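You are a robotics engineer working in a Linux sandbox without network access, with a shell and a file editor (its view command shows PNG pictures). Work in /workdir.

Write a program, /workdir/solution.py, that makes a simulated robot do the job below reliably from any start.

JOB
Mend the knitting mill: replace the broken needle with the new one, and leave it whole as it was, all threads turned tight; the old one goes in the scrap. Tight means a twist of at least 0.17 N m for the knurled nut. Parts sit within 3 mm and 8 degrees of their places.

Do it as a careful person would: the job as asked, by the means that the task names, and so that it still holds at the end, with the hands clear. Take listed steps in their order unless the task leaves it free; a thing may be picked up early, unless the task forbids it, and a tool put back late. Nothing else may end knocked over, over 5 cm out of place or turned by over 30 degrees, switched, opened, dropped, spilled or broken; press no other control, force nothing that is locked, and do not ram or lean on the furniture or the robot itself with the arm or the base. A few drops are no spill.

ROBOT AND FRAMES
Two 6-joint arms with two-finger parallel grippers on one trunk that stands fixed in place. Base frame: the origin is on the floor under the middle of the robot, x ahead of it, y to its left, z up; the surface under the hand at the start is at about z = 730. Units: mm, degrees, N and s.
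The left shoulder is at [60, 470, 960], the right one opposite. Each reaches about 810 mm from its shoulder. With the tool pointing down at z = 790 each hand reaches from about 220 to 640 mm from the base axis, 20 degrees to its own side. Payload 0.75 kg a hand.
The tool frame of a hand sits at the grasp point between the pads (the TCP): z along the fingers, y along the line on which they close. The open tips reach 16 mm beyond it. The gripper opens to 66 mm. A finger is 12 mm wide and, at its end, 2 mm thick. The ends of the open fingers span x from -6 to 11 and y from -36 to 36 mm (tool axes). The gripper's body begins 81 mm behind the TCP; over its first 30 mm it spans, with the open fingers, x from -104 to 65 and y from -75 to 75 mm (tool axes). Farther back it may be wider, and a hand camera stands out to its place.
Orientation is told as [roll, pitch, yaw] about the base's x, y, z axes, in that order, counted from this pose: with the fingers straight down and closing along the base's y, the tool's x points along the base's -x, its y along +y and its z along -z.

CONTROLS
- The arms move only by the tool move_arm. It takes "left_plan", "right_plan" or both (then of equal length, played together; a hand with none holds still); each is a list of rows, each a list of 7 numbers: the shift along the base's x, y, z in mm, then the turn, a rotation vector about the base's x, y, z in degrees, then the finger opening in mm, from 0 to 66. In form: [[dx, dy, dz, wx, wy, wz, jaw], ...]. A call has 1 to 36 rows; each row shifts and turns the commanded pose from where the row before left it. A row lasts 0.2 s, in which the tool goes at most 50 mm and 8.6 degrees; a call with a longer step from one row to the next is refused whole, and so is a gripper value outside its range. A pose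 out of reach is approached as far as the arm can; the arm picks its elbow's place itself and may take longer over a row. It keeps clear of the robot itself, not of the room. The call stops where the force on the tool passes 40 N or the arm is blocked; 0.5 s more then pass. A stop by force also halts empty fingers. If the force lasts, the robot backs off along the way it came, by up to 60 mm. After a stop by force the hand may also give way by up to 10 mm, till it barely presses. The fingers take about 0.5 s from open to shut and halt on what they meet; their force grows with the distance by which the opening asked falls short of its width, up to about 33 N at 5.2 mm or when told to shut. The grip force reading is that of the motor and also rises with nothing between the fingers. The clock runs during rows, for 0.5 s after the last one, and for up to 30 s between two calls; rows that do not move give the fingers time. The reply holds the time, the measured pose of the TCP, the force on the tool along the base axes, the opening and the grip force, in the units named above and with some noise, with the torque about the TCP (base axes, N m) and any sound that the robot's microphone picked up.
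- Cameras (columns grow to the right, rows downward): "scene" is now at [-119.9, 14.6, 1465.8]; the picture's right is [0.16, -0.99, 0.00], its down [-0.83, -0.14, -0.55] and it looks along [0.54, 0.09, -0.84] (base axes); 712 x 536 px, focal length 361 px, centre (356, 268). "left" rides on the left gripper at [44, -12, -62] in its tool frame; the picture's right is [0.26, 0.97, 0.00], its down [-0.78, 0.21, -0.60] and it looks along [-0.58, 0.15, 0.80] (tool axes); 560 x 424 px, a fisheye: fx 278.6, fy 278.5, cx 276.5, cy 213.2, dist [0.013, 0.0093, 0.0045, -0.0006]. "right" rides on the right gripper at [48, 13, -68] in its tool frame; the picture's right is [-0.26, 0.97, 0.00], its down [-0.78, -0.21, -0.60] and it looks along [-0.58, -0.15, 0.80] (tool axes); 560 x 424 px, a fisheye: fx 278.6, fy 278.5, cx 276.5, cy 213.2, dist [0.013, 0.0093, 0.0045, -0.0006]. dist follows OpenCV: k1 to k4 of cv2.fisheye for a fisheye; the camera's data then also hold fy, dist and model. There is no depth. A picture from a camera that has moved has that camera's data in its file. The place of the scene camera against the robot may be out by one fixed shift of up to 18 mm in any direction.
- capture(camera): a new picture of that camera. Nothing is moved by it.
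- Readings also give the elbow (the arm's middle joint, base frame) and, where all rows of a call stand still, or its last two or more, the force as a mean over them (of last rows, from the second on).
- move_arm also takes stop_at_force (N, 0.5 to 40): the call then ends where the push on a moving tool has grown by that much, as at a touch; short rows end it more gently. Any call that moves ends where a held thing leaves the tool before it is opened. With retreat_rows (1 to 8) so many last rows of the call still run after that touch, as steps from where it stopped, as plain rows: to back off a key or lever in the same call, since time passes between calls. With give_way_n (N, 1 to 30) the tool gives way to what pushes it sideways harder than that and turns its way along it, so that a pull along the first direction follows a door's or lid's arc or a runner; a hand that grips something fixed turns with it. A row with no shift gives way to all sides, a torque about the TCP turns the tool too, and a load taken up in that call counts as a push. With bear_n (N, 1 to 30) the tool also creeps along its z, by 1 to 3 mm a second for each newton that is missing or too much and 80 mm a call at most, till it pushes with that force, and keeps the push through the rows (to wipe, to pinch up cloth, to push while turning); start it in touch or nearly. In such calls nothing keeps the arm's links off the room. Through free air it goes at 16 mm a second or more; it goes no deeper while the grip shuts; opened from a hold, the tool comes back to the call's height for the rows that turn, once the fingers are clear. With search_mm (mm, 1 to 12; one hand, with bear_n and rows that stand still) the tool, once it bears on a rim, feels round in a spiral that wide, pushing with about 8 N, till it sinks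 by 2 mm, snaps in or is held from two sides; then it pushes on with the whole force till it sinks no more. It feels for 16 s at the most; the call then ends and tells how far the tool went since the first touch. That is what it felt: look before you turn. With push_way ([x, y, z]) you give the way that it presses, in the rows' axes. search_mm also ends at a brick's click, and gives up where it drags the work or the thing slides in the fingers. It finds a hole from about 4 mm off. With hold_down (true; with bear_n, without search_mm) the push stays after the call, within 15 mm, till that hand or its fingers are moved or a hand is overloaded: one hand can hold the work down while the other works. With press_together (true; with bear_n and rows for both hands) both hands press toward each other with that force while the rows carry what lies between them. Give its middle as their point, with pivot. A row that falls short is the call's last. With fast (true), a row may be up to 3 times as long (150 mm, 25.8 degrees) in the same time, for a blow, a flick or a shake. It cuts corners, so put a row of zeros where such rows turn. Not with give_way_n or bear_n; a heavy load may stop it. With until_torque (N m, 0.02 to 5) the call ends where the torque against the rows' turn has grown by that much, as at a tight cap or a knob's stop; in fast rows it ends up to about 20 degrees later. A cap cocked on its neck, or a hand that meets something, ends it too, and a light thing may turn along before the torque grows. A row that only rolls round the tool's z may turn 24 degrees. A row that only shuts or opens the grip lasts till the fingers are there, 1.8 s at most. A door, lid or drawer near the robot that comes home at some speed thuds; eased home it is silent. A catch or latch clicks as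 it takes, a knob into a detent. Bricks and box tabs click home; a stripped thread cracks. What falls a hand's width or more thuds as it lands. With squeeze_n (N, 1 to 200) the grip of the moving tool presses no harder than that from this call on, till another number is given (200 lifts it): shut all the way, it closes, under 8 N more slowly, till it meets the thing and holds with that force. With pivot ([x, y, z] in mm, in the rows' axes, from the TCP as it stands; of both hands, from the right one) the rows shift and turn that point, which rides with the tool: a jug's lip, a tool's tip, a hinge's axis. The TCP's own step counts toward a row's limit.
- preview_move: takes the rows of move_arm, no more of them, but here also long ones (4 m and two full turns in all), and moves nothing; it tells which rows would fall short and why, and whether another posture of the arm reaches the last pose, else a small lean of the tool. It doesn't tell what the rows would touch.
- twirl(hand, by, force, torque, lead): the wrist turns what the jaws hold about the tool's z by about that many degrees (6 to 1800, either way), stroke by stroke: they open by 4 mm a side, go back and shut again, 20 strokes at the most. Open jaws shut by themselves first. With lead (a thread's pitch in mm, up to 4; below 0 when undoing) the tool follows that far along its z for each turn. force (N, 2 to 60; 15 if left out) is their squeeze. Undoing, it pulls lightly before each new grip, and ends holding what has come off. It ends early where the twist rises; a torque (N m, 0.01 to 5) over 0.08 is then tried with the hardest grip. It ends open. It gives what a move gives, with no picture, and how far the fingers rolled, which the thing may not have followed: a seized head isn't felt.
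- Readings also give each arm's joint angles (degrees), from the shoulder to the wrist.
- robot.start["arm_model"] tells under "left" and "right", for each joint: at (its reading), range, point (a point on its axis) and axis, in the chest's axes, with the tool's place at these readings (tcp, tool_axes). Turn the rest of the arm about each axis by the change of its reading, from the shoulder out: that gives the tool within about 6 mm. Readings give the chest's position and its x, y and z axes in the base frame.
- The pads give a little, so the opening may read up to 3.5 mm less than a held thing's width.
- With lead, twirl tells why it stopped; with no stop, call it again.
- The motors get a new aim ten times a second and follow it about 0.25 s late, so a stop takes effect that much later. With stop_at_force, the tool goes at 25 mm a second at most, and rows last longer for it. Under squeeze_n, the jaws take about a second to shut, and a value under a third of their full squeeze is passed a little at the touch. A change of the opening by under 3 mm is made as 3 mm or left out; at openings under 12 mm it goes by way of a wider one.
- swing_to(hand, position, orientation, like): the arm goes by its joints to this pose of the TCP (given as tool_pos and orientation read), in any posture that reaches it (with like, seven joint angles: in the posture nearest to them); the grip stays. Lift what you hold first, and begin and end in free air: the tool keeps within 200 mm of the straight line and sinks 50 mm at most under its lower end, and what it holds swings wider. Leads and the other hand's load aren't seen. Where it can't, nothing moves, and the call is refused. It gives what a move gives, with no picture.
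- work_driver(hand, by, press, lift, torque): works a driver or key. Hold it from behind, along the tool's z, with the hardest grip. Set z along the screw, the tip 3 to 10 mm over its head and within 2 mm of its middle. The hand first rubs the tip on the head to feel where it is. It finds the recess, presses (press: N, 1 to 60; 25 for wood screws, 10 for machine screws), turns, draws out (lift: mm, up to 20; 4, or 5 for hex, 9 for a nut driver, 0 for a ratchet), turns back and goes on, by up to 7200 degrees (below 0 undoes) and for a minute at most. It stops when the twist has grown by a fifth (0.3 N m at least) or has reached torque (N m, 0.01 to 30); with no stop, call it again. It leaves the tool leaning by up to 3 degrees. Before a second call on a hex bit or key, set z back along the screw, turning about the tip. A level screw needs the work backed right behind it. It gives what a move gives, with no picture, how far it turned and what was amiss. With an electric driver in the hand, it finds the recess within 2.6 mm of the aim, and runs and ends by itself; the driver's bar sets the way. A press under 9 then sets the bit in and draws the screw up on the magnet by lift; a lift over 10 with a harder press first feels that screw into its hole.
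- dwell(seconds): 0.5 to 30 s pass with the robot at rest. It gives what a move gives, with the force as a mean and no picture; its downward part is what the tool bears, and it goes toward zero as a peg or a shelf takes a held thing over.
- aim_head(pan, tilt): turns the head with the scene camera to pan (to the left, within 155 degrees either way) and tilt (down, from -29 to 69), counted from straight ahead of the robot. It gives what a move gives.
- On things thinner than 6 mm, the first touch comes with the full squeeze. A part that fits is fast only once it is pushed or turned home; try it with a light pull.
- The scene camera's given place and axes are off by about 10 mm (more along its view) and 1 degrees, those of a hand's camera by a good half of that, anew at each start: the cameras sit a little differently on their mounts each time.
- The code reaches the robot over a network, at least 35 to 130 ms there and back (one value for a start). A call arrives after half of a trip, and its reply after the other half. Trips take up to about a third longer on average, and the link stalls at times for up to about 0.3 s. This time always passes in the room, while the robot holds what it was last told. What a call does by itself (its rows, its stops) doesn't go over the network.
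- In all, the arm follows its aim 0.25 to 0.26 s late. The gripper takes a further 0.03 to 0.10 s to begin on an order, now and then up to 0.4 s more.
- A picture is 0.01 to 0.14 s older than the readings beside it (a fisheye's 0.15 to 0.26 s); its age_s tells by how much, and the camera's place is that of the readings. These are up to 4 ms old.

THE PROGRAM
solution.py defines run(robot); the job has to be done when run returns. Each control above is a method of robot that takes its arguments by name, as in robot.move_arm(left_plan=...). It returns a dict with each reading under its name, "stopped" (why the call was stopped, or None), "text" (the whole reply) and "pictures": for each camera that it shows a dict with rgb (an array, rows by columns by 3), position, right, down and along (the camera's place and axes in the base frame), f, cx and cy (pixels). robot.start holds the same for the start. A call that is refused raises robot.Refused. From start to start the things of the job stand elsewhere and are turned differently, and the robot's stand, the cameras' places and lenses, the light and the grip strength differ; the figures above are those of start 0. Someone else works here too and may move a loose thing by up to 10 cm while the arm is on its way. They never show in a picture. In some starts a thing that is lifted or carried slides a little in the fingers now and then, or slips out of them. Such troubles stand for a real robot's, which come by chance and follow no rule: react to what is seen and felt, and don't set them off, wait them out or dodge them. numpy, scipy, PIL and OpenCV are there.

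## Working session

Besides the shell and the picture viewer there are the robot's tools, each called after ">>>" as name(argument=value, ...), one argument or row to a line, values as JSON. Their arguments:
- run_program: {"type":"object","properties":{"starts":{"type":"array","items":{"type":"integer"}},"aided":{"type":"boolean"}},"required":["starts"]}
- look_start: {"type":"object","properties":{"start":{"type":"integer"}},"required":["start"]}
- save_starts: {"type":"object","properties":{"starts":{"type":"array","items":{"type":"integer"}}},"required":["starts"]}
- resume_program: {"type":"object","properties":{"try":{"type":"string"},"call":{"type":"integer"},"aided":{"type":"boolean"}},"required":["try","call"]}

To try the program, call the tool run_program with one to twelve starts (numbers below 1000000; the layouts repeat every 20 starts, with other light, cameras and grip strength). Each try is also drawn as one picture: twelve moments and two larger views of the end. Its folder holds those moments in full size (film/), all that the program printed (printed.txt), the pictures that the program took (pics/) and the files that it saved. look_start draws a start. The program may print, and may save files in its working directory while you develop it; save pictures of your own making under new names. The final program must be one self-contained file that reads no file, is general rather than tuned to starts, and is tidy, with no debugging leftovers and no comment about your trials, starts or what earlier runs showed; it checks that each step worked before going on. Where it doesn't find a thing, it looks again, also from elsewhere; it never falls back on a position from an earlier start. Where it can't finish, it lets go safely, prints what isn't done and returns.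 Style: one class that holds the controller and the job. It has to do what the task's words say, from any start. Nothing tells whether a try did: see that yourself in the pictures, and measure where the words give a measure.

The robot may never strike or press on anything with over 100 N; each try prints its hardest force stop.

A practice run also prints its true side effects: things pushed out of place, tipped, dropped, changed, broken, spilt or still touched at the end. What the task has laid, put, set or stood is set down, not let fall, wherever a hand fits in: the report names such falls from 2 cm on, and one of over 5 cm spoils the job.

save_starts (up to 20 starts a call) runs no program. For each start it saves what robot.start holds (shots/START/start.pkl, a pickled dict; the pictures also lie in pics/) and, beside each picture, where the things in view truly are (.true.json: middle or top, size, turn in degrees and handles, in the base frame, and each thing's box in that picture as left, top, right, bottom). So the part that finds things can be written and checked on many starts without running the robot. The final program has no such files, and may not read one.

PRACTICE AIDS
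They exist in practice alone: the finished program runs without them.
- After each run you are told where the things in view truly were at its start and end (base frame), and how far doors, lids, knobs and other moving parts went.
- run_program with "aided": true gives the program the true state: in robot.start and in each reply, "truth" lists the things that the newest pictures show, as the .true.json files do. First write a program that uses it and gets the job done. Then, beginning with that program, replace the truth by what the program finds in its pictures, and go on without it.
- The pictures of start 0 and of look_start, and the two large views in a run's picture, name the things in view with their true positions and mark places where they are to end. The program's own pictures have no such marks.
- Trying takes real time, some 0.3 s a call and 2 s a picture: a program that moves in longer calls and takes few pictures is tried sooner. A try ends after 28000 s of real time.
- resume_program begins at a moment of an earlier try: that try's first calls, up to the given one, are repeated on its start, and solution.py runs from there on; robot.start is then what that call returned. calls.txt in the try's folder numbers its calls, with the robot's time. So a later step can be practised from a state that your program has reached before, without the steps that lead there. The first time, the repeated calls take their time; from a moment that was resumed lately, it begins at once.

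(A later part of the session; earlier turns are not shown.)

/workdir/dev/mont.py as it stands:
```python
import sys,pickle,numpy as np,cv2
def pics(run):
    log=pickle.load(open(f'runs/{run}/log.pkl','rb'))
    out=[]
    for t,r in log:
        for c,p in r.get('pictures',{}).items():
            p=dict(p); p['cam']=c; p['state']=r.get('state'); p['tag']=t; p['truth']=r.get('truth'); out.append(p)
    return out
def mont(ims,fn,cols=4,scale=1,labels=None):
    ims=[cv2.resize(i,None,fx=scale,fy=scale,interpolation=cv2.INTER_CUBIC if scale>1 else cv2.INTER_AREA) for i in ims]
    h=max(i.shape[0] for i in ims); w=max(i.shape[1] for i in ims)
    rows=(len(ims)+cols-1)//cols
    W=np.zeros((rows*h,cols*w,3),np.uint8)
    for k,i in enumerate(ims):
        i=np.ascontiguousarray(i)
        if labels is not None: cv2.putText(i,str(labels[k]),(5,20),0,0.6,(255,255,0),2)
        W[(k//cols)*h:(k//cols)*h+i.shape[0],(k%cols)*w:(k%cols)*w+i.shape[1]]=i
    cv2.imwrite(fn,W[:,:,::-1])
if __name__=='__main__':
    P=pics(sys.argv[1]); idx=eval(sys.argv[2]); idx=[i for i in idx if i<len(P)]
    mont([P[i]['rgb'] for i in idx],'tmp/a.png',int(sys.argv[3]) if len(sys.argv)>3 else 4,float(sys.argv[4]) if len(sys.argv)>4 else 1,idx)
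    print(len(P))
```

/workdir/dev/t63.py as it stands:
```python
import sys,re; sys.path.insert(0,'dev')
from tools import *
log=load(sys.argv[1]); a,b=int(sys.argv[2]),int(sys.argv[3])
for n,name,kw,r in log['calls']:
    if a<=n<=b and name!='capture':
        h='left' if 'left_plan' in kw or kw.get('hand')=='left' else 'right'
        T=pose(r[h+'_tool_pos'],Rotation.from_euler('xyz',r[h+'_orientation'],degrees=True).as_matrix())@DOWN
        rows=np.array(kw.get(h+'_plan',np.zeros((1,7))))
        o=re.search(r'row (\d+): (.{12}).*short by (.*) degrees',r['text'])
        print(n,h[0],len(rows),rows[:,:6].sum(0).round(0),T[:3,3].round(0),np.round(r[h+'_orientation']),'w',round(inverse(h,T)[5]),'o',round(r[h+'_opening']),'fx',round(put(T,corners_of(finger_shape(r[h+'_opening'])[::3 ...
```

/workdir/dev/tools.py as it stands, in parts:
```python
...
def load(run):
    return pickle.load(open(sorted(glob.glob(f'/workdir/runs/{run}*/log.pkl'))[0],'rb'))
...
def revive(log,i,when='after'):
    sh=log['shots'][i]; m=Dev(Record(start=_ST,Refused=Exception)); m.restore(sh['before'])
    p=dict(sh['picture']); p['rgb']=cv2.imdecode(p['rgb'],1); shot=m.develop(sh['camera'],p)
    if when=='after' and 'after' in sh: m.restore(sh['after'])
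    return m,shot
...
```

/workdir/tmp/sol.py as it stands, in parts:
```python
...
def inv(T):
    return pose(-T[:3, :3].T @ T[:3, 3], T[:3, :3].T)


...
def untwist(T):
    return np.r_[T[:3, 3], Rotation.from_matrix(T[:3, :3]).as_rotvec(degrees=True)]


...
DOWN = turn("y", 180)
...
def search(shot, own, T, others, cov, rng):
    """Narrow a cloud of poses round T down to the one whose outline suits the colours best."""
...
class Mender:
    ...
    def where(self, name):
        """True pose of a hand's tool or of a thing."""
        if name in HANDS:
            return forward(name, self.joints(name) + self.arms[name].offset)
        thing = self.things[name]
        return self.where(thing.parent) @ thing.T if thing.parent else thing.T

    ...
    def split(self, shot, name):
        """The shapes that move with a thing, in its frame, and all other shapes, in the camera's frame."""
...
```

View /workdir/tmp/a.png

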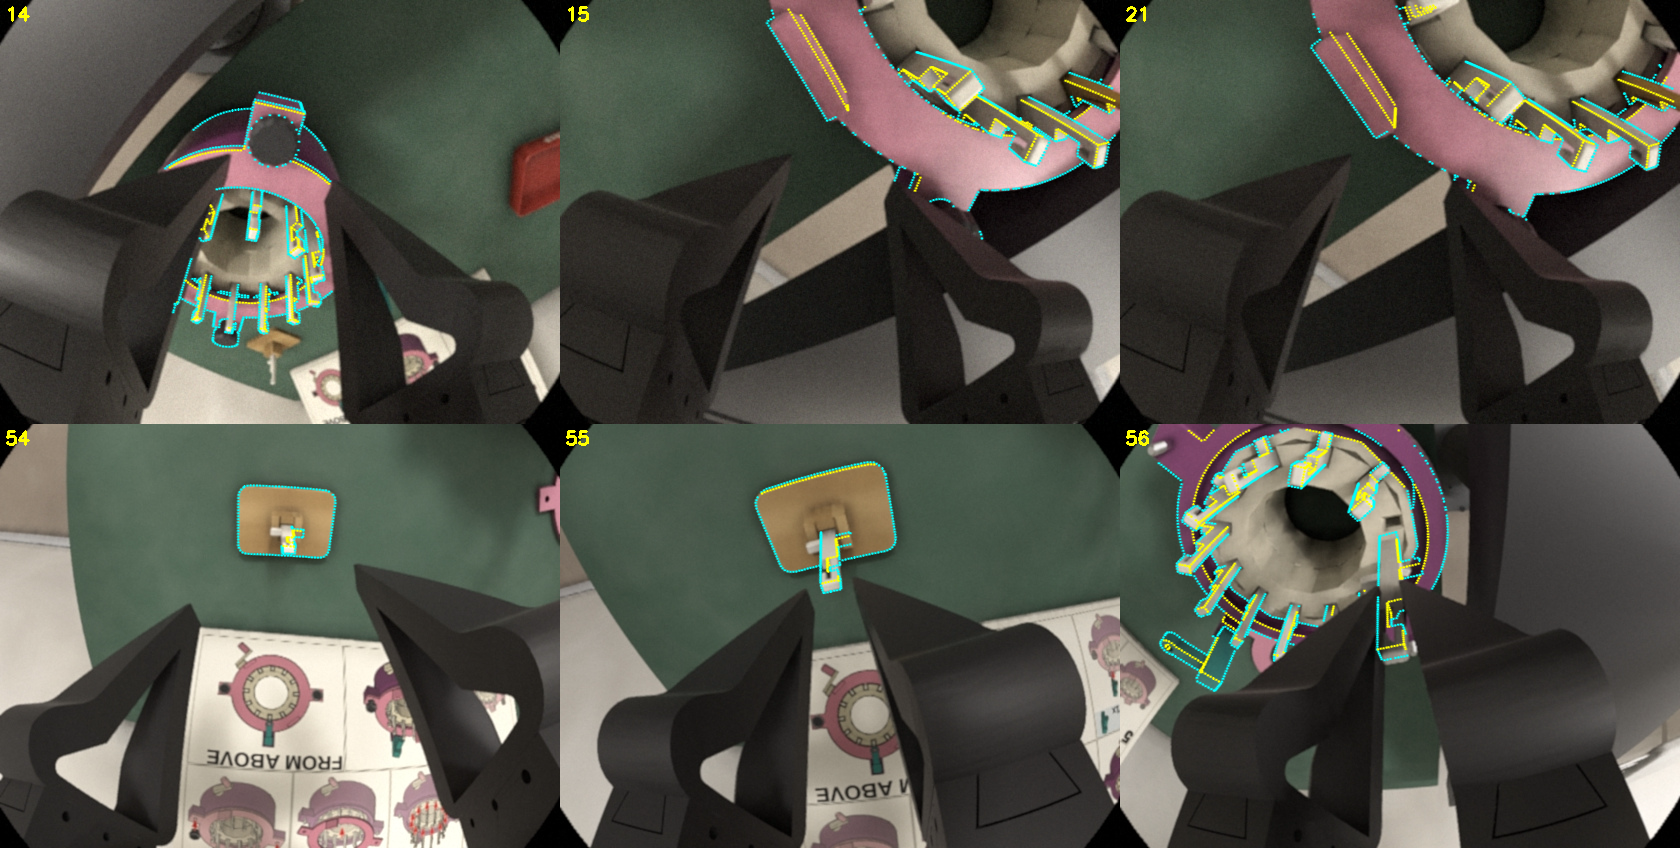

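```bash
cd /workdir && cat > dev/t65.py <<'E'
import sys; sys.path.insert(0,'/workdir/dev')
from tools import *
log=load(sys.argv[1])
for i in eval(sys.argv[2]):
    for w in ('before','after'):
        m,shot=revive(log,i,w); h=shot.camera
        print(i,w,untwist(inv(m.where('mill'))@m.where(h)@DOWN).round(1),'tilt',np.degrees(m.where(h)[:2,2]).round(1),untwist(m.where('mill')).round(1))
for mv in log['moves']:
    if mv['n'] in eval(sys.argv[3]): print(mv['n'],'want-q',(mv['want']-mv['q']).round(2),'cmd-q',(mv['cmd']-mv['q']).round(2),'q-q0',(mv['q']-mv['q0']).round(1),mv['way'],mv['sag'][:,1:3].round(2).tolist())
E
python dev/t65.py 037_start318 "[14,15,20,21]" "[63,65,87,89]"; python dev/t63.py 037_start318 76 91
python - <<'E'
import sys,glob,re,numpy as np
z=[]
for f in sorted(glob.glob('/workdir/runs/03[267]*/notes.txt')):
    for l in open(f):
        m=re.search(r'roll at \[(.*?)\]',l)
        if m: z.append((float(m[1].split()[2]),f[14:26],l.split()[0]))
print(np.percentile([a[0] for a in z],[0,1,5,25,50,75,95,100])); print(sorted(z)[:12])
E
```

```text
14 before [ -0.4  91.4 161.7  -0.4  -0.4 -89.9] tilt [ 0.3 -0.4] [298.5 -36.  730.    0.    0.   35.7]
14 after [  0.6  92.1 161.5  -0.3  -0.4 -89.9] tilt [ 0.3 -0.3] [297.1 -35.8 730.    0.    0.   35.9]
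15 before [  4.5  94.2 110.6   0.1  -0.5  91.7] tilt [-0.   0.5] [297.1 -35.8 730.    0.    0.   35.9]
15 after [ 43.1  88.7 110.6   0.2  -0.6  87.9] tilt [-0.1  0.5] [269.  -52.7 730.    0.    0.   39.6]
20 before [ -0.7  94.7 157.5   0.5  -0.3 -90.2] tilt [0.3 0.4] [286.9 -54.8 730.    0.   -0.   32. ]
20 after [ -0.2  95.5 157.4   0.4  -0.3 -90.2] tilt [0.4 0.3] [286.9 -55.5 730.    0.   -0.   32. ]
21 before [  8.7  93.1 110.3  -0.5  -0.5  94.7] tilt [0.5 0.4] [286.9 -55.5 730.    0.   -0.   32. ]
21 after [ 42.2  84.1 110.7  -0.5  -0.4  85.1] tilt [0.5 0.3] [269.2 -62.6 730.    0.   -0.   41.6]
63 want-q [ 0.04  0.03  0.52 -0.15 -0.05  0.16] cmd-q [-0.19 -0.23  0.05 -0.03  0.02 -0.16] q-q0 [-11.9  -8.8  18.4   0.4  -2.  -10.7] [-1.  1.  1.  1. -1. -1.] [[0.07, -0.13], [-0.04, -0.52]]
65 want-q [ 0.15  0.19 -0.11 -0.22  0.11  0.22] cmd-q [-0.07 -0.06 -0.21 -0.26  0.18  0.26] q-q0 [-0.2  3.7  3.4  0.  -6.9 -0.1] [-1.  1.  1. -1. -1.  1.] [[0.08, -0.06], [-0.03, -0.16]]
87 want-q [ 0.07 -0.06 -0.07 -0.15 -0.1  -0.07] cmd-q [-0.02 -0.29 -0.01 -0.07 -0.23  0.2 ] q-q0 [-0.2 -0.9  1.7  0.5 -0.6 39. ] [-1.  1.  1.  1. -1.  1.] [[0.25, -0.29], [0.03, -0.04]]
89 want-q [-0.08 -0.18  0.44  0.1  -0.56  0.12] cmd-q [ 0.11 -0.4   0.43  0.   -0.68 -0.17] q-q0 [ 0.1  3.9  2.2 -0.2 -6.  -0.2] [ 1.  1.  1. -1. -1. -1.] [[0.24, -0.3], [0.01, -0.07]]
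76 l 24 [ -0.   1. -54.   6.   0.  84.] [208.  24. 885.] [ -1.   3. -15.] w -54 o 38 fx 180 px 141 
78 l 3 [  4.   4. -15.  -0.  -0.   1.] [210.  27. 869.] [ -1.   3. -14.] w -54 o 38 fx 183 px 143 
79 l 6 [ -3.  -0. -29.   0.  -0.  -1.] [208.  27. 841.] [ -1.   3. -14.] w -54 o 38 fx 181 px 141 
80 l 3 [ 4. -3.  4. -0. -0.  0.] [209.  28. 839.] [ -1.   3. -14.] w -54 o 38 fx 181 px 142 
81 l 4 [0. 0. 0. 0. 0. 0.] [209.  28. 839.] [ -1.   3. -14.] w -54 o 21 fx 184 px 142 
82 l 11 [26.  0. -1. -0.  0. -0.] [233.  31. 839.] [ -1.   4. -15.] w -51 o 21 fx 208 px 167 
83 l 3 [-1.  1.  0.  0.  0.  0.] [233.  31. 839.] [ -1.   4. -15.] w -51 o 21 fx 208 px 167 
84 l 4 [0. 0. 0. 0. 0. 0.] [234.  30. 839.] [ -1.   4. -15.] w -50 o 38 fx 208 px 168 
85 l 7 [ 2. -3. 63. -2. -1. -0.] [236.  28. 884.] [ -2.   3. -15.] w -50 o 38 fx 208 px 169 
87 l 14 [ -7.   9. -23.   0.  -0. -39.] [233.  33. 884.] [ -3.   2. -54.] w -12 o 38 fx 188 px 160 
89 l 8 [  3.   0. -44.   0.   0.   1.] [235.  32. 841.] [ -3.   2. -54.] w -12 o 38 fx 190 px 162 
90 l 4 [0. 0. 0. 0. 0. 0.] [235.  32. 841.] [ -3.   2. -54.] w -12 o 38 fx 190 px 162 
91 l 10 [   0.    0.    0.  -10.   -3. -177.] [242.  36. 837.] [  2.  -2. 131.] w 164 o 37 fx 199 px 160 
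[107.3 112.6 113.7 115.4 117.1 118.6 120.4 124.2]
[(107.3, '036_start302', '373'), (108.3, '036_start302', '365'), (111.5, '036_start302', '357'), (111.8, '037_start313', '341'), (111.9, '037_start322', '76'), (112.3, '037_start316', '352'), (112.3, '037_start327', '133'), (112.4, '032_start114', '518'), (112.4, '037_start319', '141'), (112.6, '036_start304', '69'), (112.6, '036_start306', '373'), (112.6, '037_start327', '383')]
```

```bash
cd /workdir && wc -l src/*.py && cat src/g_job.py
```

```text
  285 src/a_geo.py
  192 src/b_parts.py
  167 src/c_vis.py
  247 src/d_core.py
  139 src/e_move.py
  428 src/f_skill.py
  289 src/g_job.py
 1747 total
    # Finding

    def overview(self, pan):
        if abs(self.reply["head pan, tilt"][0] - pan) + abs(self.reply["head pan, tilt"][1] - 54) > 2:
            self.reply = self.robot.aim_head(pan=pan, tilt=54)
            self.reply = self.robot.dwell(seconds=0.5)
        if self.latest is None or self.latest[0] != self.reply["t"]:
            self.latest = self.reply["t"], self.capture("scene")
        return self.latest[1]

    def find(self, name):
        """Look for a large thing with the head, first where it was, then all over the table."""
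        headings = []
        if name == "mill" and self.known(name):
            headings = [heading(self.where(name)) + angle for angle in range(-60, 61, 30)]
        for shot in map(self.overview, (0, 20, -20)):
            if self.known(name) and self.sight(shot, name) or self.spot(shot, name, headings):
                return
        raise Trouble(f"the {name} isn't to be seen")

    def map_table(self):
        """Note where the head sees the bare table or things that it knows, and where the sheet stands behind them."""
        shot = self.overview(0)
        cells = np.stack(np.meshgrid(*[edges[1:] - CELL / 2 for edges in GRID], TABLE_Z, indexing="ij"), -1)[:, :, 0]
        C = put(inv(self.viewpoint(shot)), cells)
        colour = cast(self.split(shot, None)[1], unit(C.reshape(-1, 3)))[1].reshape(C.shape[:2])
        green = sample(colour_map(shot, GREEN, 1.5), project(shot.lens, C)) > 0.4
        self.table = ndimage.binary_closing(green | (colour != GREEN) & (colour != FINGER), iterations=3)
        ends = np.where(self.table, cells[..., 0], 0).max(0)
        self.sheet = np.where(ndimage.minimum_filter1d(ends, 21) > 450, ends, 800)

    def orange_slots(self, shot):
        stems = np.array([put(slot_pose(k), [(-2, 0, z) for z in range(48, 72, 3)]) for k in range(12)])
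        C = put(self.seen_from(shot, "mill"), stems)
        image = ndimage.maximum_filter(colour_map(shot, ORANGE, 0.5), 3)
        return (sample(image, project(shot.lens, C)) * in_view(shot, C)).mean(1)

    def middle(self, name):
        return put(self.where(name), corners_of(self.things[name].shape).mean(0))

    def inspect(self, point, away, slant=0):
        """Take a close picture of a place with the nearer hand, from another side after each mishap."""
        hand = min(HANDS, key=lambda h: norm(point - SHOULDER[h]) + 999 * len(self.parts_on(h)))
        self.withdraw(partner(hand))
        self.arms[hand].jaw = 60.0
        self.face(hand, point, away, (30, -30, 0)[self.mishaps % 3], slant)
        return self.capture(hand)

    def lose(self, name):
        if self.known(name):
            self.things[name].last = self.where(name)
        self.settle(name, None, None)

    def in_tray(self, shot):
        floor = put(self.seen_from(shot, "tray"), np.mgrid[-56:57, -37:38, 6:7].reshape(3, -1).T)
        orange = sample(colour_map(shot, ORANGE, 0.5), project(shot.lens, floor)[None])[0] * in_view(shot, floor)
        return (orange > 0.6).sum() > 60

    def locate(self, name):
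        """Look for a part with the hands: in its seats, round its last place, and then farther and farther off."""
        thing = self.things[name]
        seats = ([(thing.parent, thing.T)] if thing.parent and self.known(name) else []) + thing.seats[:-3:-1]
        self.lose(name)
        for parent, T in seats:
            self.settle(name, parent, T, [1, 1, 4, 2, 2, 2])
            shot = self.inspect(self.middle(name), 70)
            if self.sight(shot, parent) and self.sight(shot, name, SURE_FIT - 0.05):
                return
            self.settle(name, None, None)
        if name == "old needle" and self.in_tray(self.inspect(self.middle("tray"), 90)):
            thing.parent = "tray"
            return
        places = [(xy, GREEN) for xy in [thing.last[:2, 3], *product((240, 350, 460), range(-360, 361, 180))]]
        places += [(self.where("mill")[:2, 3], PINK)] * (name in NUTS and self.things["ring"].parent == "mill")
        for xy, ground in sorted(places, key=lambda place: norm(place[0] - thing.last[:2, 3])):
            if (self.spot(self.inspect(np.r_[xy, LEVELS[ground]], 150), name, ground=ground)
                    and self.spot(self.inspect(self.middle(name), 100, 36), name, ground=ground)):
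                return
        raise Trouble(f"the {name} isn't to be found")

    def recover(self, name, afresh):
        """Get the hands clear after a mishap, and find out how things stand now; afresh gives up a grasp."""
        self.mishaps += 1
        for hand in sorted(HANDS, key=lambda h: not self.parts_on(h)):
            self.get_clear(hand)
        if self.slot is None:
            return
        for large in ("mill", "tray", "stand"):
            self.find(large)
        if self.things[name].parent in HANDS:
            self.loosen(name, 8, 5)
            if not afresh:
                return
            self.park(name)
        self.locate(name)

    # The job

    def survey(self, name):
        """Find the things and the broken needle, and learn how the arms and their cameras truly stand."""
        for hand in HANDS:
            self.sight(self.capture(hand), hand)
        for hand in HANDS:
            self.withdraw(hand)
        for part, T in HOME.items():
            self.settle(part, "mill", T)
        self.settle("new needle", "stand", IN_STAND)
        for large in ("mill", "tray", "stand"):
            self.find(large)
        votes = np.zeros(12)
        for hand in HANDS:
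            for swing, opening in ((-35, 24), (45, 50)):
                self.arms[hand].jaw = float(opening)
                self.face(hand, put(self.where("mill"), (0, 0, 100)), 140, swing)
                shot = self.capture(hand)
                self.sight(shot, hand)
                if self.sight(shot, "mill"):
                    votes += self.orange_slots(shot)
            self.withdraw(hand)
        if votes.max() < 0.5:
            raise Trouble(f"the {name} isn't to be seen")
        self.map_table()
        self.slot = slot_pose(votes.argmax())
        self.things["mill"].shape = mill_shape(votes.argmax())
        self.settle(name, "mill", self.slot)

    def turn_guide_aside(self, name):
        """Pull the yarn guide, with the other hand on the mill, and rest it in its socket, turned off the ring."""
        seats = [HOME[name] @ turn("z", a) for a in (90, -90)]
        if self.things[name].parent == "mill" and abs(heading(self.things[name].T)) < 45:
            way, P = self.with_helper(name, self.holds(name, "mill", seats, 12))
            helper, lever = partner(way.hand), (78 + put(P, (0, 0, 16))[0]) / 176
            self.touch(helper, P)
            self.hold_down(helper, P, HOLDS[0])
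            self.grip(way.hand, name, way.G)
            for push in HOLDS:
                if push > HOLDS[0]:
                    self.hold_down(helper, P, push)
                if self.lift(way.hand, name, way.G, 5 + push * lever):
                    break
            else:
                raise Trouble("the guide won't come")
            self.lift_off(helper)
        way = self.fetch(name, "mill", seats)
        self.seat(way.hand, name, way.goal, 2, 5)

    def undo_nut(self, name):
        thing = self.things[name]
        if thing.parent == "mill":
            hand = self.over_nut(name)
            for _ in range(MOST_STROKES):
                self.regrip(hand, name, STROKE)
                self.turn_nut(hand, name, -STROKE)
                if self.nut_height(name) > THREAD - 0.1 and self.lift(hand, name, self.nut_grasp(hand, name), 2):
                    break
            else:
                raise Trouble(f"the {name} won't come off")
        if thing.parent or self.where(name)[2, 3] > TABLE_Z + 40:
            self.park(name)

    def take_ring_off(self, name):
        if self.things[name].parent:
            self.park(name)

    def scrap_needle(self, name):
        """Lower the broken needle into the tray, as flat as the hand allows, and let go."""
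        thing = self.things[name]
        if thing.parent == "tray":
            return
        way = self.fetch(name, "tray", [flat(0, 0, 3, end + yaw) @ T for T, _ in thing.lays
                                        for end in (0, 180) for yaw in range(-60, 61, 20)])
        hand = way.hand
        self.travel(hand, raised(self.where("tray") @ way.goal @ inv(thing.T), 50))
        self.look(hand, "tray", name)
        P = self.where("tray") @ way.goal
        self.line(hand, raised(P @ inv(thing.T), 8))
        self.sink(hand, name, P, -2, 0)
        self.let_go(hand, name, "tray", way.goal)
        self.lose(name)
        if not self.in_tray(self.capture(hand)):
            raise Trouble(f"the {name} isn't in the tray")
        thing.parent = "tray"

    def fit_needle(self, name):
        thing = self.things[name]
        if thing.parent == "stand":
            shot, fits = self.inspect(self.middle(name), 80), []
            for yaw in (0, 180):
                thing.T = IN_STAND @ turn("z", yaw)
                fits.append((self.measure(shot, "stand", *self.expected(shot, "stand")).share, yaw))
            thing.T = IN_STAND @ turn("z", max(fits)[1])
            if not self.sight(shot, "stand"):
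                raise Trouble("the stand isn't where it was")
        self.seat(self.fetch(name, "mill", [self.slot]).hand, name, self.slot)

    def fit_ring(self, name):
        """Put the ring back, if possible the same way round, though both its halves look alike."""
        seats = [HOME[name], HOME[name] @ turn("z", 180)]
        way = self.fetch(name, "mill", seats[:1] if self.holds(name, "mill", seats[:1]) else seats)
        self.seat(way.hand, name, way.goal)

    def do_up_nut(self, name):
        """Start a nut on its stud, run it down and turn it tight."""
        if self.things[name].parent == "mill":
            self.settle(name, "mill", raised(HOME[name], np.clip(self.nut_height(name) - 1, 0, THREAD)))
            hand = self.over_nut(name)
        else:
            way = self.fetch(name, "mill", [HOME[name] @ turn("z", a) for a in range(0, 360, 30)])
            hand = way.hand
            self.enter(hand, name, way.goal)
            self.settle(name, "mill", raised(HOME[name], THREAD))
            self.turn_nut(hand, name, STROKE)
        for _ in range(MOST_STROKES):
            self.regrip(hand, name, -STROKE)
            if self.tighten(hand, name):
                break
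        else:
            raise Trouble(f"the {name} won't get tight")
        self.let_go(hand, name, "mill", HOME[name], [0.3, 0.3, 3, 0.5, 0.5, 0])
        self.look(hand, "mill", name)
        if self.nut_height(name) > 2.5:
            raise Trouble(f"the {name} isn't down")
        self.settle(name, "mill", HOME[name])

    def snap_home(self, name):
        """Press on the guide till it snaps, right over its axis, since it binds otherwise."""
        top = put(HOME[name], (0, 0, 62))
        ways = [(self.ease(hand, T, 40), hand, T) for hand in HANDS for T in self.presses(hand, top)[:1]]
        if not ways:
            raise Trouble(f"no hand can press the {name}")
        _, hand, T = max(ways, key=lambda way: way[0])
        P = inv(self.where("mill")) @ T
        self.touch(hand, P)
        for push in range(4, 21, 2):
            if not self.press(hand, P, push) or "snap" in self.sound:
                break
        self.lift_off(hand)
        if "snap" not in self.sound:
            raise Trouble(f"the {name} won't snap home")

    def fit_guide(self, name):
        thing = self.things[name]
        if thing.parent != "mill" or norm(gap(HOME[name], thing.T)) > 8:
            self.seat(self.fetch(name, "mill", [HOME[name]]).hand, name, HOME[name], 2, 5)
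        if "snap" not in self.sound:
            self.snap_home(name)
        self.doubt("thing", name, [0.5, 0.5, 2, 0.5, 0.5, 0.5])
        shot = self.inspect(self.middle(name), 70)
        if not (self.sight(shot, "mill") and self.sight(shot, name)) or norm(gap(HOME[name], thing.T)[:3]) > 3:
            raise Trouble(f"the {name} isn't home")

    def attempt(self, step, name):
        """Do a step, and after a mishap look again and try once more."""
        for tries in range(8):
            try:
                if tries:
                    self.recover(name, tries == 3)
                step(name)
                return True
            except (Trouble, self.robot.Refused) as trouble:
                print(f"{step.__name__}: {trouble}")
        return False

    def leave(self, hand):
        """Set down what a hand still holds, and take it away."""
        self.get_clear(hand)
        for name in self.parts_on(hand):
            self.park(name)
        self.withdraw(hand)

    def work(self):
        steps = [(self.survey, "old needle"), (self.turn_guide_aside, "guide"), *[(self.undo_nut, nut) for nut in NUTS],
                 (self.take_ring_off, "ring"), (self.scrap_needle, "old needle"), (self.fit_needle, "new needle"),
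                 (self.fit_ring, "ring"), *[(self.do_up_nut, nut) for nut in NUTS], (self.fit_guide, "guide")]
        while steps and self.attempt(*steps[0]):
            steps.pop(0)
        for hand in HANDS:
            try:
                self.leave(hand)
            except (Trouble, self.robot.Refused) as trouble:
                print(f"leave: {trouble}")
        for step, name in steps:
            print(f"Not done: {step.__name__.replace('_', ' ')} ({name})")
        if not steps:
            print("The mill is mended.")


def run(robot):
    Mender(robot).work()
```

```bash
cd /workdir && cat src/f_skill.py
```

```text
    # Planning

    @staticmethod
    def ease(hand, T, lift):
        """How comfortably a hand takes a pose, backs away and rises from it, or minus infinity if it can't."""
        if put(T, FINGERS)[:, 2].min() < TABLE_Z:
            return -np.inf
        q, above, behind = (inverse(hand, P) for P in (T, raised(T, lift), T @ pose((0, 0, -50))))
        least = min(leeway(q), leeway(above), leeway(behind) + 3, 24)
        return least - 25 * T[2, 2] - abs(q[5]) / 30 if least > 3 else -np.inf

    def holds(self, name, parent=None, goals=(), count=4, taker=None):
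        """Some ways to take a part and bring it to one of these poses on a parent, the best first.

        A taker is a hand that gets the part from the other one.
        """
        thing, ways, found = self.things[name], [], []
        start, base = self.where(name), self.where(parent) if parent else np.eye(4)
        others = [*thing.spare, *thing.pinches * (thing.parent is None and not taker)] * (parent != "mill")
        grasps = [(G, 0) for G in thing.grasps] + [(G, 50) for G in others]
        for hand in [taker] if taker else [thing.parent] if thing.parent in HANDS else HANDS:
            clearance = self.room(hand, thing.opening, (name, partner(hand)), {})
            held = thing.parent == hand and not taker
            for G, flaw in [(inv(thing.T), 0)] if held else grasps:
                first = [] if held or taker else [start @ G]
                merit = min((self.ease(hand, T, thing.clear + 25) for T in first), default=99)
                for goal in (goals or [None]) if merit > -np.inf else ():
                    last = [] if goal is None else [base @ goal @ G]
                    flatness = 0 if goal is None else 40 * (1 - abs(goal[2, 2]))
                    least = min([merit] + [self.ease(hand, T, thing.clear + 25) for T in last])
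                    ways.append((least + flatness - flaw, hand, G, goal, first + last, clearance))
        for merit, hand, G, goal, tools, clearance in sorted(ways, key=lambda way: -way[0]):
            if merit == -np.inf or sum(way.merit >= merit + 20 for way in found) >= count:
                break
            if any(way.hand == hand and way.G is G for way in found):
                continue
            space = min((clearance(T @ pose((0, 0, -back))) for T in tools for back in (0, 15)), default=5)
            if space > 0.5:
                found.append(Record(merit=merit + 4 * min(space, 5), hand=hand, G=G, goal=goal))
        return sorted(found, key=lambda way: -way.merit)

    def meeting(self, name, giver, taker):
        """A pose of a part in the air at which it can pass from one grasp to another, or None."""
        body = hand_shape(self.things[name].opening)
        between, points = inv(giver.G) @ taker.G, skin(body)
        for T in (between, between @ pose((0, 0, -25)), pose((0, 0, 25)) @ between):
            if any(distance(body, put(D, points), 4) < 3.5 for D in (T, inv(T))):
                return None
        turns = Rotation.random(20000, self.rng).as_matrix()
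        inward = [(turns @ way.G[:3, 2]) @ [1, -2 * np.sign(SHOULDER[way.hand][1]), -2] for way in (giver, taker)]
        places = [pose((self.rng.uniform(340, 440), self.rng.uniform(-80, 80), 1000), R)
                  for R in turns[np.argsort(-np.minimum(*inward))[:200]]]
        merits = [min(self.ease(way.hand, P @ way.G, 0) for way in (giver, taker)) for P in places]
        return places[np.argmax(merits)] if max(merits) > 0 else None

    def relay(self, name, parent, goals):
        """Ways in which the hands hold a part in turn, till one of them can bring it to its goal."""
        def extended(way, chains):
            for taker, *later in chains:
                meeting = self.meeting(name, way, taker) if taker.hand != way.hand else None
                if meeting is not None:
                    return [way, Record(**vars(taker), meeting=meeting), *later]

        ends = [way for hand in HANDS for way in self.holds(name, parent, goals, 99, hand)]
        starts, chains = self.holds(name, count=99), [[way] for way in sorted(ends, key=lambda way: -way.merit)]
        for _ in range(3):
            for chain in filter(None, (extended(way, chains) for way in starts)):
                return chain
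            ways = [Record(hand=hand, G=G) for hand in HANDS for G in self.things[name].spare]
            chains = list(filter(None, (extended(way, chains) for way in ways)))
        return []

    def presses(self, hand, point):
        """Poses in which a hand's shut fingers bear on a point of the mill, the best first."""
        clearance, point, found = self.room(hand, 0, [partner(hand)]), put(self.where("mill"), point), []
        for swing, lean, roll in product((-30, 0, 30), (5, 20, 35, 50, 65), (-40, 0, 40)):
            T = grasp(point, bearing(hand, point) + swing, lean) @ turn("z", roll)
            tips = put(T, FINGERS)
            T = pose(point - tips[tips[:, 2] < tips[:, 2].min() + 1].mean(0)) @ T
            if self.ease(hand, T, 40) > -np.inf and clearance(raised(T, 8)) > 5.5:
                found.append((self.ease(hand, T, 40), T))
        return [T for _, T in sorted(found, key=lambda way: -way[0])]

    def with_helper(self, name, ways):
        """The way to take a part that leaves the other hand the best place to hold the mill down, and that place."""
        body, found = hand_shape(self.things[name].opening), []
        points = {hand: [(abs(angle), T) for angle in (-30, -45, -60, 65, -75, 78, -105, 105, -118, 120)
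                         for T in self.presses(partner(hand), put(turn("z", angle), (69, 0, 90)))]
                  for hand in {way.hand for way in ways}}
        for way in ways:
            tool = self.where(name) @ way.G
            swept = [(body, T) for T in (tool, raised(tool, 40), tool @ pose((0, 0, -45)))]
            clearance = self.room(partner(way.hand), 0, [*self.things, way.hand], other=swept)
            angle, T = next(((angle, T) for angle, T in points[way.hand] if clearance(T) > 16), (None, None))
            if angle:
                found.append((way.merit - angle / 3, way, inv(self.where("mill")) @ T))
        if not found:
            raise Trouble(f"the hands can't hold the mill and the {name}")
        return max(found, key=lambda choice: choice[0])[1:]

    def footprint(self, name, T):
        points, middle = skin(self.things[name].shape)[::5], corners_of(self.things[name].shape).mean(0)
        return put(T, np.r_[points, (points[::3] + middle) / 2, [middle]])[:, :2]

    def elbow_room(self, name, spared=()):
        """A function that tells how far a part at a pose keeps from all else on the table and from the table's ends."""
        others = [self.footprint(n, self.where(n)) for n, thing in self.things.items()
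                  if n != name and self.known(n) and thing.parent not in HANDS]
        away = ndimage.distance_transform_edt(np.histogram2d(*np.concatenate(others + list(spared)).T, GRID)[0] == 0)
        away = CELL * np.minimum(away, 3 * ndimage.distance_transform_edt(np.pad(self.table, 1))[1:-1, 1:-1])
        own = np.c_[self.footprint(name, np.eye(4)), np.zeros(len(self.footprint(name, np.eye(4))))]
        return lambda T: away[cells_of(put(T, own))].min()

    def parking(self, name):
        """A way to take a part and to set it on the table, well away from all else and from the ring's place."""
        thing, now = self.things[name], self.where(name)
        ring_follows = name in NUTS and self.things["ring"].parent == "mill"
        room = self.elbow_room(name, [self.footprint("ring", self.parking("ring").goal)] if ring_follows else [])
        for (lay, rest), way in product(thing.lays, self.holds(name, count=12)):
            clearance, found = self.room(way.hand, thing.opening, (name, partner(way.hand)), {}), []
            for x, y, swing in product(range(280, 541, 20), range(-500, 501, 20), (-40, -20, 0, 20, 40)):
                shift = bearing(way.hand, np.array([x, y, 0])) - bearing(way.hand, now[:3, 3])
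                P = flat(x, y, TABLE_Z, heading(now @ inv(lay)) + shift + swing)
                if room(P @ rest) > 20:
                    merit = min(room(P @ rest), 70) / 2.5 - norm(P[:2, 3] - now[:2, 3]) / 40 + min(x - 340, 0) / 6
                    found.append((merit + self.ease(way.hand, P @ lay @ way.G, 60), P))
            for merit, P in sorted(found, key=lambda place: -place[0]):
                if merit > -np.inf and clearance(raised(P @ lay @ way.G, 20)) > 20:
                    way.goal, way.rest = P @ lay, P @ rest
                    return way
        raise Trouble(f"there is no room on the table for the {name}")

    # Handling

    def root(self, name):
        parent = self.things[name].parent
        return self.root(parent) if parent in self.things else name

    def look(self, hand, *names):
        for name in self.parts_on(hand):
            self.check_grip(hand, name)
        shot = self.capture(hand)
        for name in names:
            if not self.sight(shot, name) and self.things[name].parent != partner(hand):
                raise Trouble(f"the {name} isn't where it was")

    def close_in(self, hand, name, G, opening):
        """Bring the hand before a pose on a thing, and look at the thing from there."""
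        if self.where(partner(hand))[2, 3] < 990 and self.arms[partner(hand)].jaw:
            self.withdraw(partner(hand))
        self.arms[hand].jaw = float(opening)
        for _ in range(3):
            T = self.where(name) @ G @ pose((0, 0, -45))
            self.travel(hand, T)
            self.look(hand, self.root(name))
            if norm(gap(T, self.where(name) @ G @ pose((0, 0, -45)))[:3]) < 12:
                return

    def holding(self, hand, name):
        return min(abs(self.opening(hand) - width) for width in self.things[name].widths) < 2.5

    def check_grip(self, hand, name):
        if not self.holding(hand, name):
            raise Trouble(f"the {name} isn't between the fingers")

    def take_over(self, hand, name, G):
        """Note that the fingers have shut on a part, which squares it but for its place between the pads."""
        off = untwist(inv(self.where(name) @ G) @ self.where(hand)) * [1, 0, 1, 0, 1, 0]
        self.loosen(self.root(name), 1, 0.5)
        self.settle(name, hand, inv(G @ twist(off)))
        self.doubt("thing", name, [0.5, 0.3, 0.5, 0.7, 1, 0.7], G)

    def grip(self, hand, name, G):
        self.close_in(hand, name, G, self.things[name].opening)
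        T = self.where(name) @ G
        self.reach(hand, T @ pose((0, 0, -30)), 1.3)
        self.line(hand, T, step=8)
        if norm(gap(self.where(hand), T)[:3]) > 9:
            raise Trouble(f"the fingers can't get round the {name}")
        self.reach(hand, T, 1.0, tries=3)
        if put(T, FINGERS)[:, 2].min() < TABLE_Z + 1.2:
            self.line(hand, raised(T, -3), push=0)
        self.jaws(hand, 0)
        self.check_grip(hand, name)

    def touch(self, hand, P):
        """Set the shut fingers on the mill, at a pose in its frame."""
        self.close_in(hand, "mill", raised(P, 25) @ pose((0, 0, 25)), 0)
        self.reach(hand, raised(self.where("mill") @ P, 10), 1.3)
        self.line(hand, raised(self.where("mill") @ P, -2), push=0)
        self.loosen("mill", 1, 0.5)

    def press(self, hand, P, force):
        """Bear on the mill at a pose in its frame; False if the robot's own force limit ended that."""
        done = self.line(hand, raised(self.where("mill") @ P, -2), push=force, rest=4)
        if norm(gap(self.where("mill") @ P, self.where(hand))[:3]) > 8:
            raise Trouble(f"the {hand} hand slid off the mill")
        return done

    def hold_down(self, hand, P, force):
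        while not self.press(hand, P, force) and force > 2:
            force -= 2

    def lift_off(self, hand):
        """Take the fingers off what they press on, and away."""
        self.line(hand, raised(self.where(hand), 30), push=0)
        self.arms[hand].jaw = 30.0
        self.withdraw(hand)

    def draw(self, hand, name, P, height, most):
        """Pull a part straight up to a height over the pose P, harder only while it stays put."""
        start, helper, pull, now = self.where(hand), self.where(partner(hand)), 0.0, gap(P, self.where(name))[2]
        while now < height:
            step = np.clip(height + 2 - now, 6, 12 if now > 3.5 else 6)
            self.line(hand, raised(P, now + step) @ inv(self.things[name].T), push=-pull)
            before, now = now, gap(P, self.where(name))[2]
            pull = 0.0 if now - before > 3 else pull + 2.0
            if pull > most or gap(helper, self.where(partner(hand)))[2] > 2.5:
                self.line(hand, start, push=0)
                return False
        return True

    def rise(self, hand, name, seat):
        """Lead the ring up along the needles, well centred, since it would catch under their hooks."""
        thing = self.things[name]
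        for height in range(thing.mouth + 4, thing.clear, 11):
            self.look(hand, "mill", name)
            self.reach(hand, self.where("mill") @ raised(seat, height) @ inv(thing.T), 0.9, thing.T)
        self.line(hand, raised(self.where(hand), 20))

    def lift(self, hand, name, G, most=8):
        """Take the gripped part off the place where it is."""
        thing = self.things[name]
        parent, T = thing.parent, thing.T
        self.take_over(hand, name, G)
        if not self.draw(hand, name, self.where(name), thing.mouth if parent else 8, most):
            self.settle(name, parent, T)
            return False
        thing.seats = [(parent, T)] if parent else []
        if parent == "mill":
            self.rise(hand, name, T)
        else:
            self.line(hand, raised(self.where(hand), 20))
        self.check_grip(hand, name)
        return True

    def pick_up(self, name, way):
        if self.things[name].parent not in HANDS:
            self.grip(way.hand, name, way.G)
            if not self.lift(way.hand, name, way.G):
                raise Trouble(f"the {name} won't come")

    def hand_over(self, name, way):
        giver, thing = partner(way.hand), self.things[name]
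        self.withdraw(way.hand)
        self.travel(giver, way.meeting @ inv(thing.T))
        self.check_grip(giver, name)
        self.grip(way.hand, name, way.G)
        self.take_over(way.hand, name, way.G)
        self.jaws(giver, thing.opening)
        self.line(giver, self.where(giver) @ pose((0, 0, -50)), step=10)
        self.withdraw(giver)
        self.check_grip(way.hand, name)

    def fetch(self, name, parent=None, goals=()):
        """Get a part into a hand that can bring it to one of these poses on a parent."""
        stands = self.things[name].parent is None and self.where(name)[2, 2] > 0.9
        ways = self.holds(name, parent, goals)[:1] or not stands and self.relay(name, parent, goals)
        if not ways:
            self.park(name)
            ways = self.holds(name, parent, goals)[:1] or self.relay(name, parent, goals)
        if not ways:
            raise Trouble(f"no hand can carry the {name}")
        self.pick_up(name, ways[0])
        for way in ways[1:]:
            self.hand_over(name, way)
        return ways[-1]

    def sink(self, hand, name, P, height, most, mouth=-99):
        """Lower a part to a height over the pose P, pushing harder only while it stays put.

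        Below the mouth of a seat, the part is left to find its own way.
        """
        push, now = 0.0, gap(P, self.where(name))[:3]
        while now[2] > height + 1:
            aim = pose((*(0.7 * now[:2] * (now[2] < mouth - 3)), now[2] - np.clip(now[2] - height, 4, 7)))
            self.line(hand, aim @ P @ inv(self.things[name].T), push=push)
            self.check_grip(hand, name)
            before, now = now, gap(P, self.where(name))[:3]
            push += 2.0 * (before[2] - now[2] < 1.5)
            if push > most:
                return False
        return True

    def enter(self, hand, name, seat):
        """Lead a part into the mouth of its seat on the mill, feeling round it if need be."""
        thing = self.things[name]
        thing.seats.append(("mill", seat))

        def tool(T, height):
            return self.where("mill") @ raised(T, height) @ inv(thing.T)

        self.travel(hand, tool(seat, thing.clear + 16))
        self.look(hand, "mill", name)
        if thing.clear > thing.mouth:
            self.reach(hand, tool(seat, thing.clear + 5), 1.2, thing.T)
        for attempt in range(10):
            shifted = pose(0.8 * np.sqrt(max(attempt - 1, 0)) * turn("z", 137 * attempt)[:3, 0]) @ seat
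            self.line(hand, tool(shifted, thing.mouth + 5))
            self.look(hand, "mill", name)
            self.reach(hand, tool(shifted, thing.mouth + 4), 0.9, thing.T)
            if self.sink(hand, name, self.where("mill") @ shifted, thing.inside, 2, thing.mouth):
                return
            self.loosen(name, 3, 3)
        raise Trouble(f"the {name} won't go into its seat")

    def let_go(self, hand, name, parent, T, sigma=np.zeros(6)):
        self.line(hand, self.where(hand), push=0)
        self.jaws(hand, self.things[name].opening)
        self.settle(name, parent, T, sigma)
        self.line(hand, self.where(hand) @ pose((0, 0, -45)), step=10)

    def seat(self, hand, name, seat, most=4, tolerance=3):
        """Put the part in the hand into its seat, let go, and see that it sits there."""
        self.enter(hand, name, seat)
        self.sink(hand, name, self.where("mill") @ seat, 1, most, self.things[name].mouth)
        self.let_go(hand, name, "mill", seat, [1, 1, 2, 1, 1, 1])
        self.look(hand, "mill", name)
        off = untwist(inv(seat) @ self.things[name].T)
        if norm(off[:3]) > tolerance or norm(off[3:]) > 5:
            raise Trouble(f"the {name} doesn't sit in its place")
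        self.settle(name, "mill", seat)

    def park(self, name):
        """Stand a part on a free place of the table."""
        thing, way = self.things[name], self.parking(name)
        hand, P = way.hand, way.goal
        self.pick_up(name, way)
        self.travel(hand, raised(P @ inv(thing.T), 25))
        self.look(hand, name)
        self.line(hand, raised(P @ inv(thing.T), 7))
        self.sink(hand, name, P, -2, 0)
        off = gap(P, self.where(name))
        self.let_go(hand, name, None, moved(way.rest, off * [1, 1, 0, 0, 0, 1]))
        self.loosen(name, 1.5, 2)
        thing.seats = []
        self.look(hand, name)

    def nut_grasp(self, hand, name):
        """The grasp of a nut from above, with the wrist turned as it is."""
        return turn("z", heading(inv(self.where(name)) @ self.where(hand) @ DOWN)) @ self.things[name].grasps[0]

    def slide_out(self, name):
        """Slide the mill a little away from the robot's platform by a nut, so that the fingers can turn round that."""
        ways = [way for way in self.holds(name, count=12) if abs((self.where(name) @ way.G)[1, 1]) > 0.85]
        for way in ways[:1]:
            self.grip(way.hand, name, way.G)
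            shift = pose((NEAREST_NUT + 10 - self.where(name)[0, 3], 0, 0))
            self.line(way.hand, shift @ self.where(way.hand), step=3)
            self.things["mill"].T = shift @ self.where("mill")
            self.loosen("mill", 6, 5)
            self.let_go(way.hand, name, "mill", self.things[name].T)
            self.look(way.hand, "mill")

    def over_nut(self, name):
        """Bring a hand's open fingers round a nut on its stud; tell which hand that is."""
        if self.where(name)[0, 3] < NEAREST_NUT:
            self.slide_out(name)
        for way in self.holds(name, count=1):
            self.close_in(way.hand, name, way.G, self.things[name].opening)
            self.line(way.hand, self.where(name) @ way.G, step=8)
            return way.hand
        raise Trouble(f"no hand can turn the {name}")

    def regrip(self, hand, name, wrist):
        """Open the fingers round a nut, wind the wrist to an angle, centre them on the nut and shut them again."""
        self.jaws(hand, self.things[name].opening)
        self.roll(hand, wrist)
        self.look(hand, "mill")
        T = self.where(name) @ self.nut_grasp(hand, name)
        if norm(gap(self.where(hand), T)[:2]) > 7:
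            raise Trouble("the mill has moved")
        self.reach(hand, T, 1.2, tries=3)
        self.jaws(hand, 0)
        self.check_grip(hand, name)

    def nut_height(self, name):
        return self.things[name].T[2, 3] - HOME[name][2, 3]

    def turn_nut(self, hand, name, wrist):
        """Turn the gripped nut till the wrist is at an angle, and note how high that leaves it on its thread."""
        before = self.joints(hand)[5]
        self.roll(hand, wrist)
        height = self.nut_height(name) - PITCH * (self.joints(hand)[5] - before) / 360
        self.things[name].T = raised(HOME[name], np.clip(height, 0, THREAD))
        self.loosen("mill", 1, 0.5)

    def tighten(self, hand, name):
        """Turn the gripped nut on for a stroke, in ever smaller steps as it comes home; True once it is tight.

        A twist that stays firm without rising counts too: it is as much as the fingers and the mill's feet can bear.
        """
        twists = [0.0] * 8
        while self.joints(hand)[5] < STROKE - 5 and len(twists) < 90:
            step = 2 if twists[-1] > SNUG else max(12, 360 * (self.nut_height(name) - 1) / PITCH)
            self.turn_nut(hand, name, min(inverse(hand, self.arms[hand].command)[5] + step, STROKE))
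            twists.append(self.reply[hand + "_moment"][2])
            if np.median(twists[-3:]) > TIGHT or np.mean(twists[-8:]) > FIRM:
                return True
        return False

    def get_clear(self, hand):
        """Back a hand away from the work, with the part that it still holds."""
        for name in self.parts_on(hand):
            if not self.holding(hand, name):
                self.lose(name)
        if self.room(hand, self.opening(hand))(self.where(hand)) < 25:
            if not self.parts_on(hand):
                self.jaws(hand, min(self.opening(hand) + 10, 66))
                ways = [raised(self.where(hand), up) @ pose((0, 0, -back)) for up, back in ((5, 45), (40, 0), (0, 0))]
                self.line(hand, max(ways, key=lambda T: min(leeway(inverse(hand, T)), 0)), step=10, push=0)
            for name in self.parts_on(hand):
                seats = [self.where(parent) @ T for parent, T in self.things[name].seats[-1:] if self.known(parent)]
                P = next((P for P in seats if norm(gap(P, self.where(name))[:2]) < 6), self.where(name))
                if not self.draw(hand, name, P, gap(P, self.where(name))[2] + 35, 6):
                    self.let_go(hand, name, "mill", inv(self.where("mill")) @ self.where(name), [2, 2, 2, 2, 2, 2])
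        self.withdraw(hand)
```

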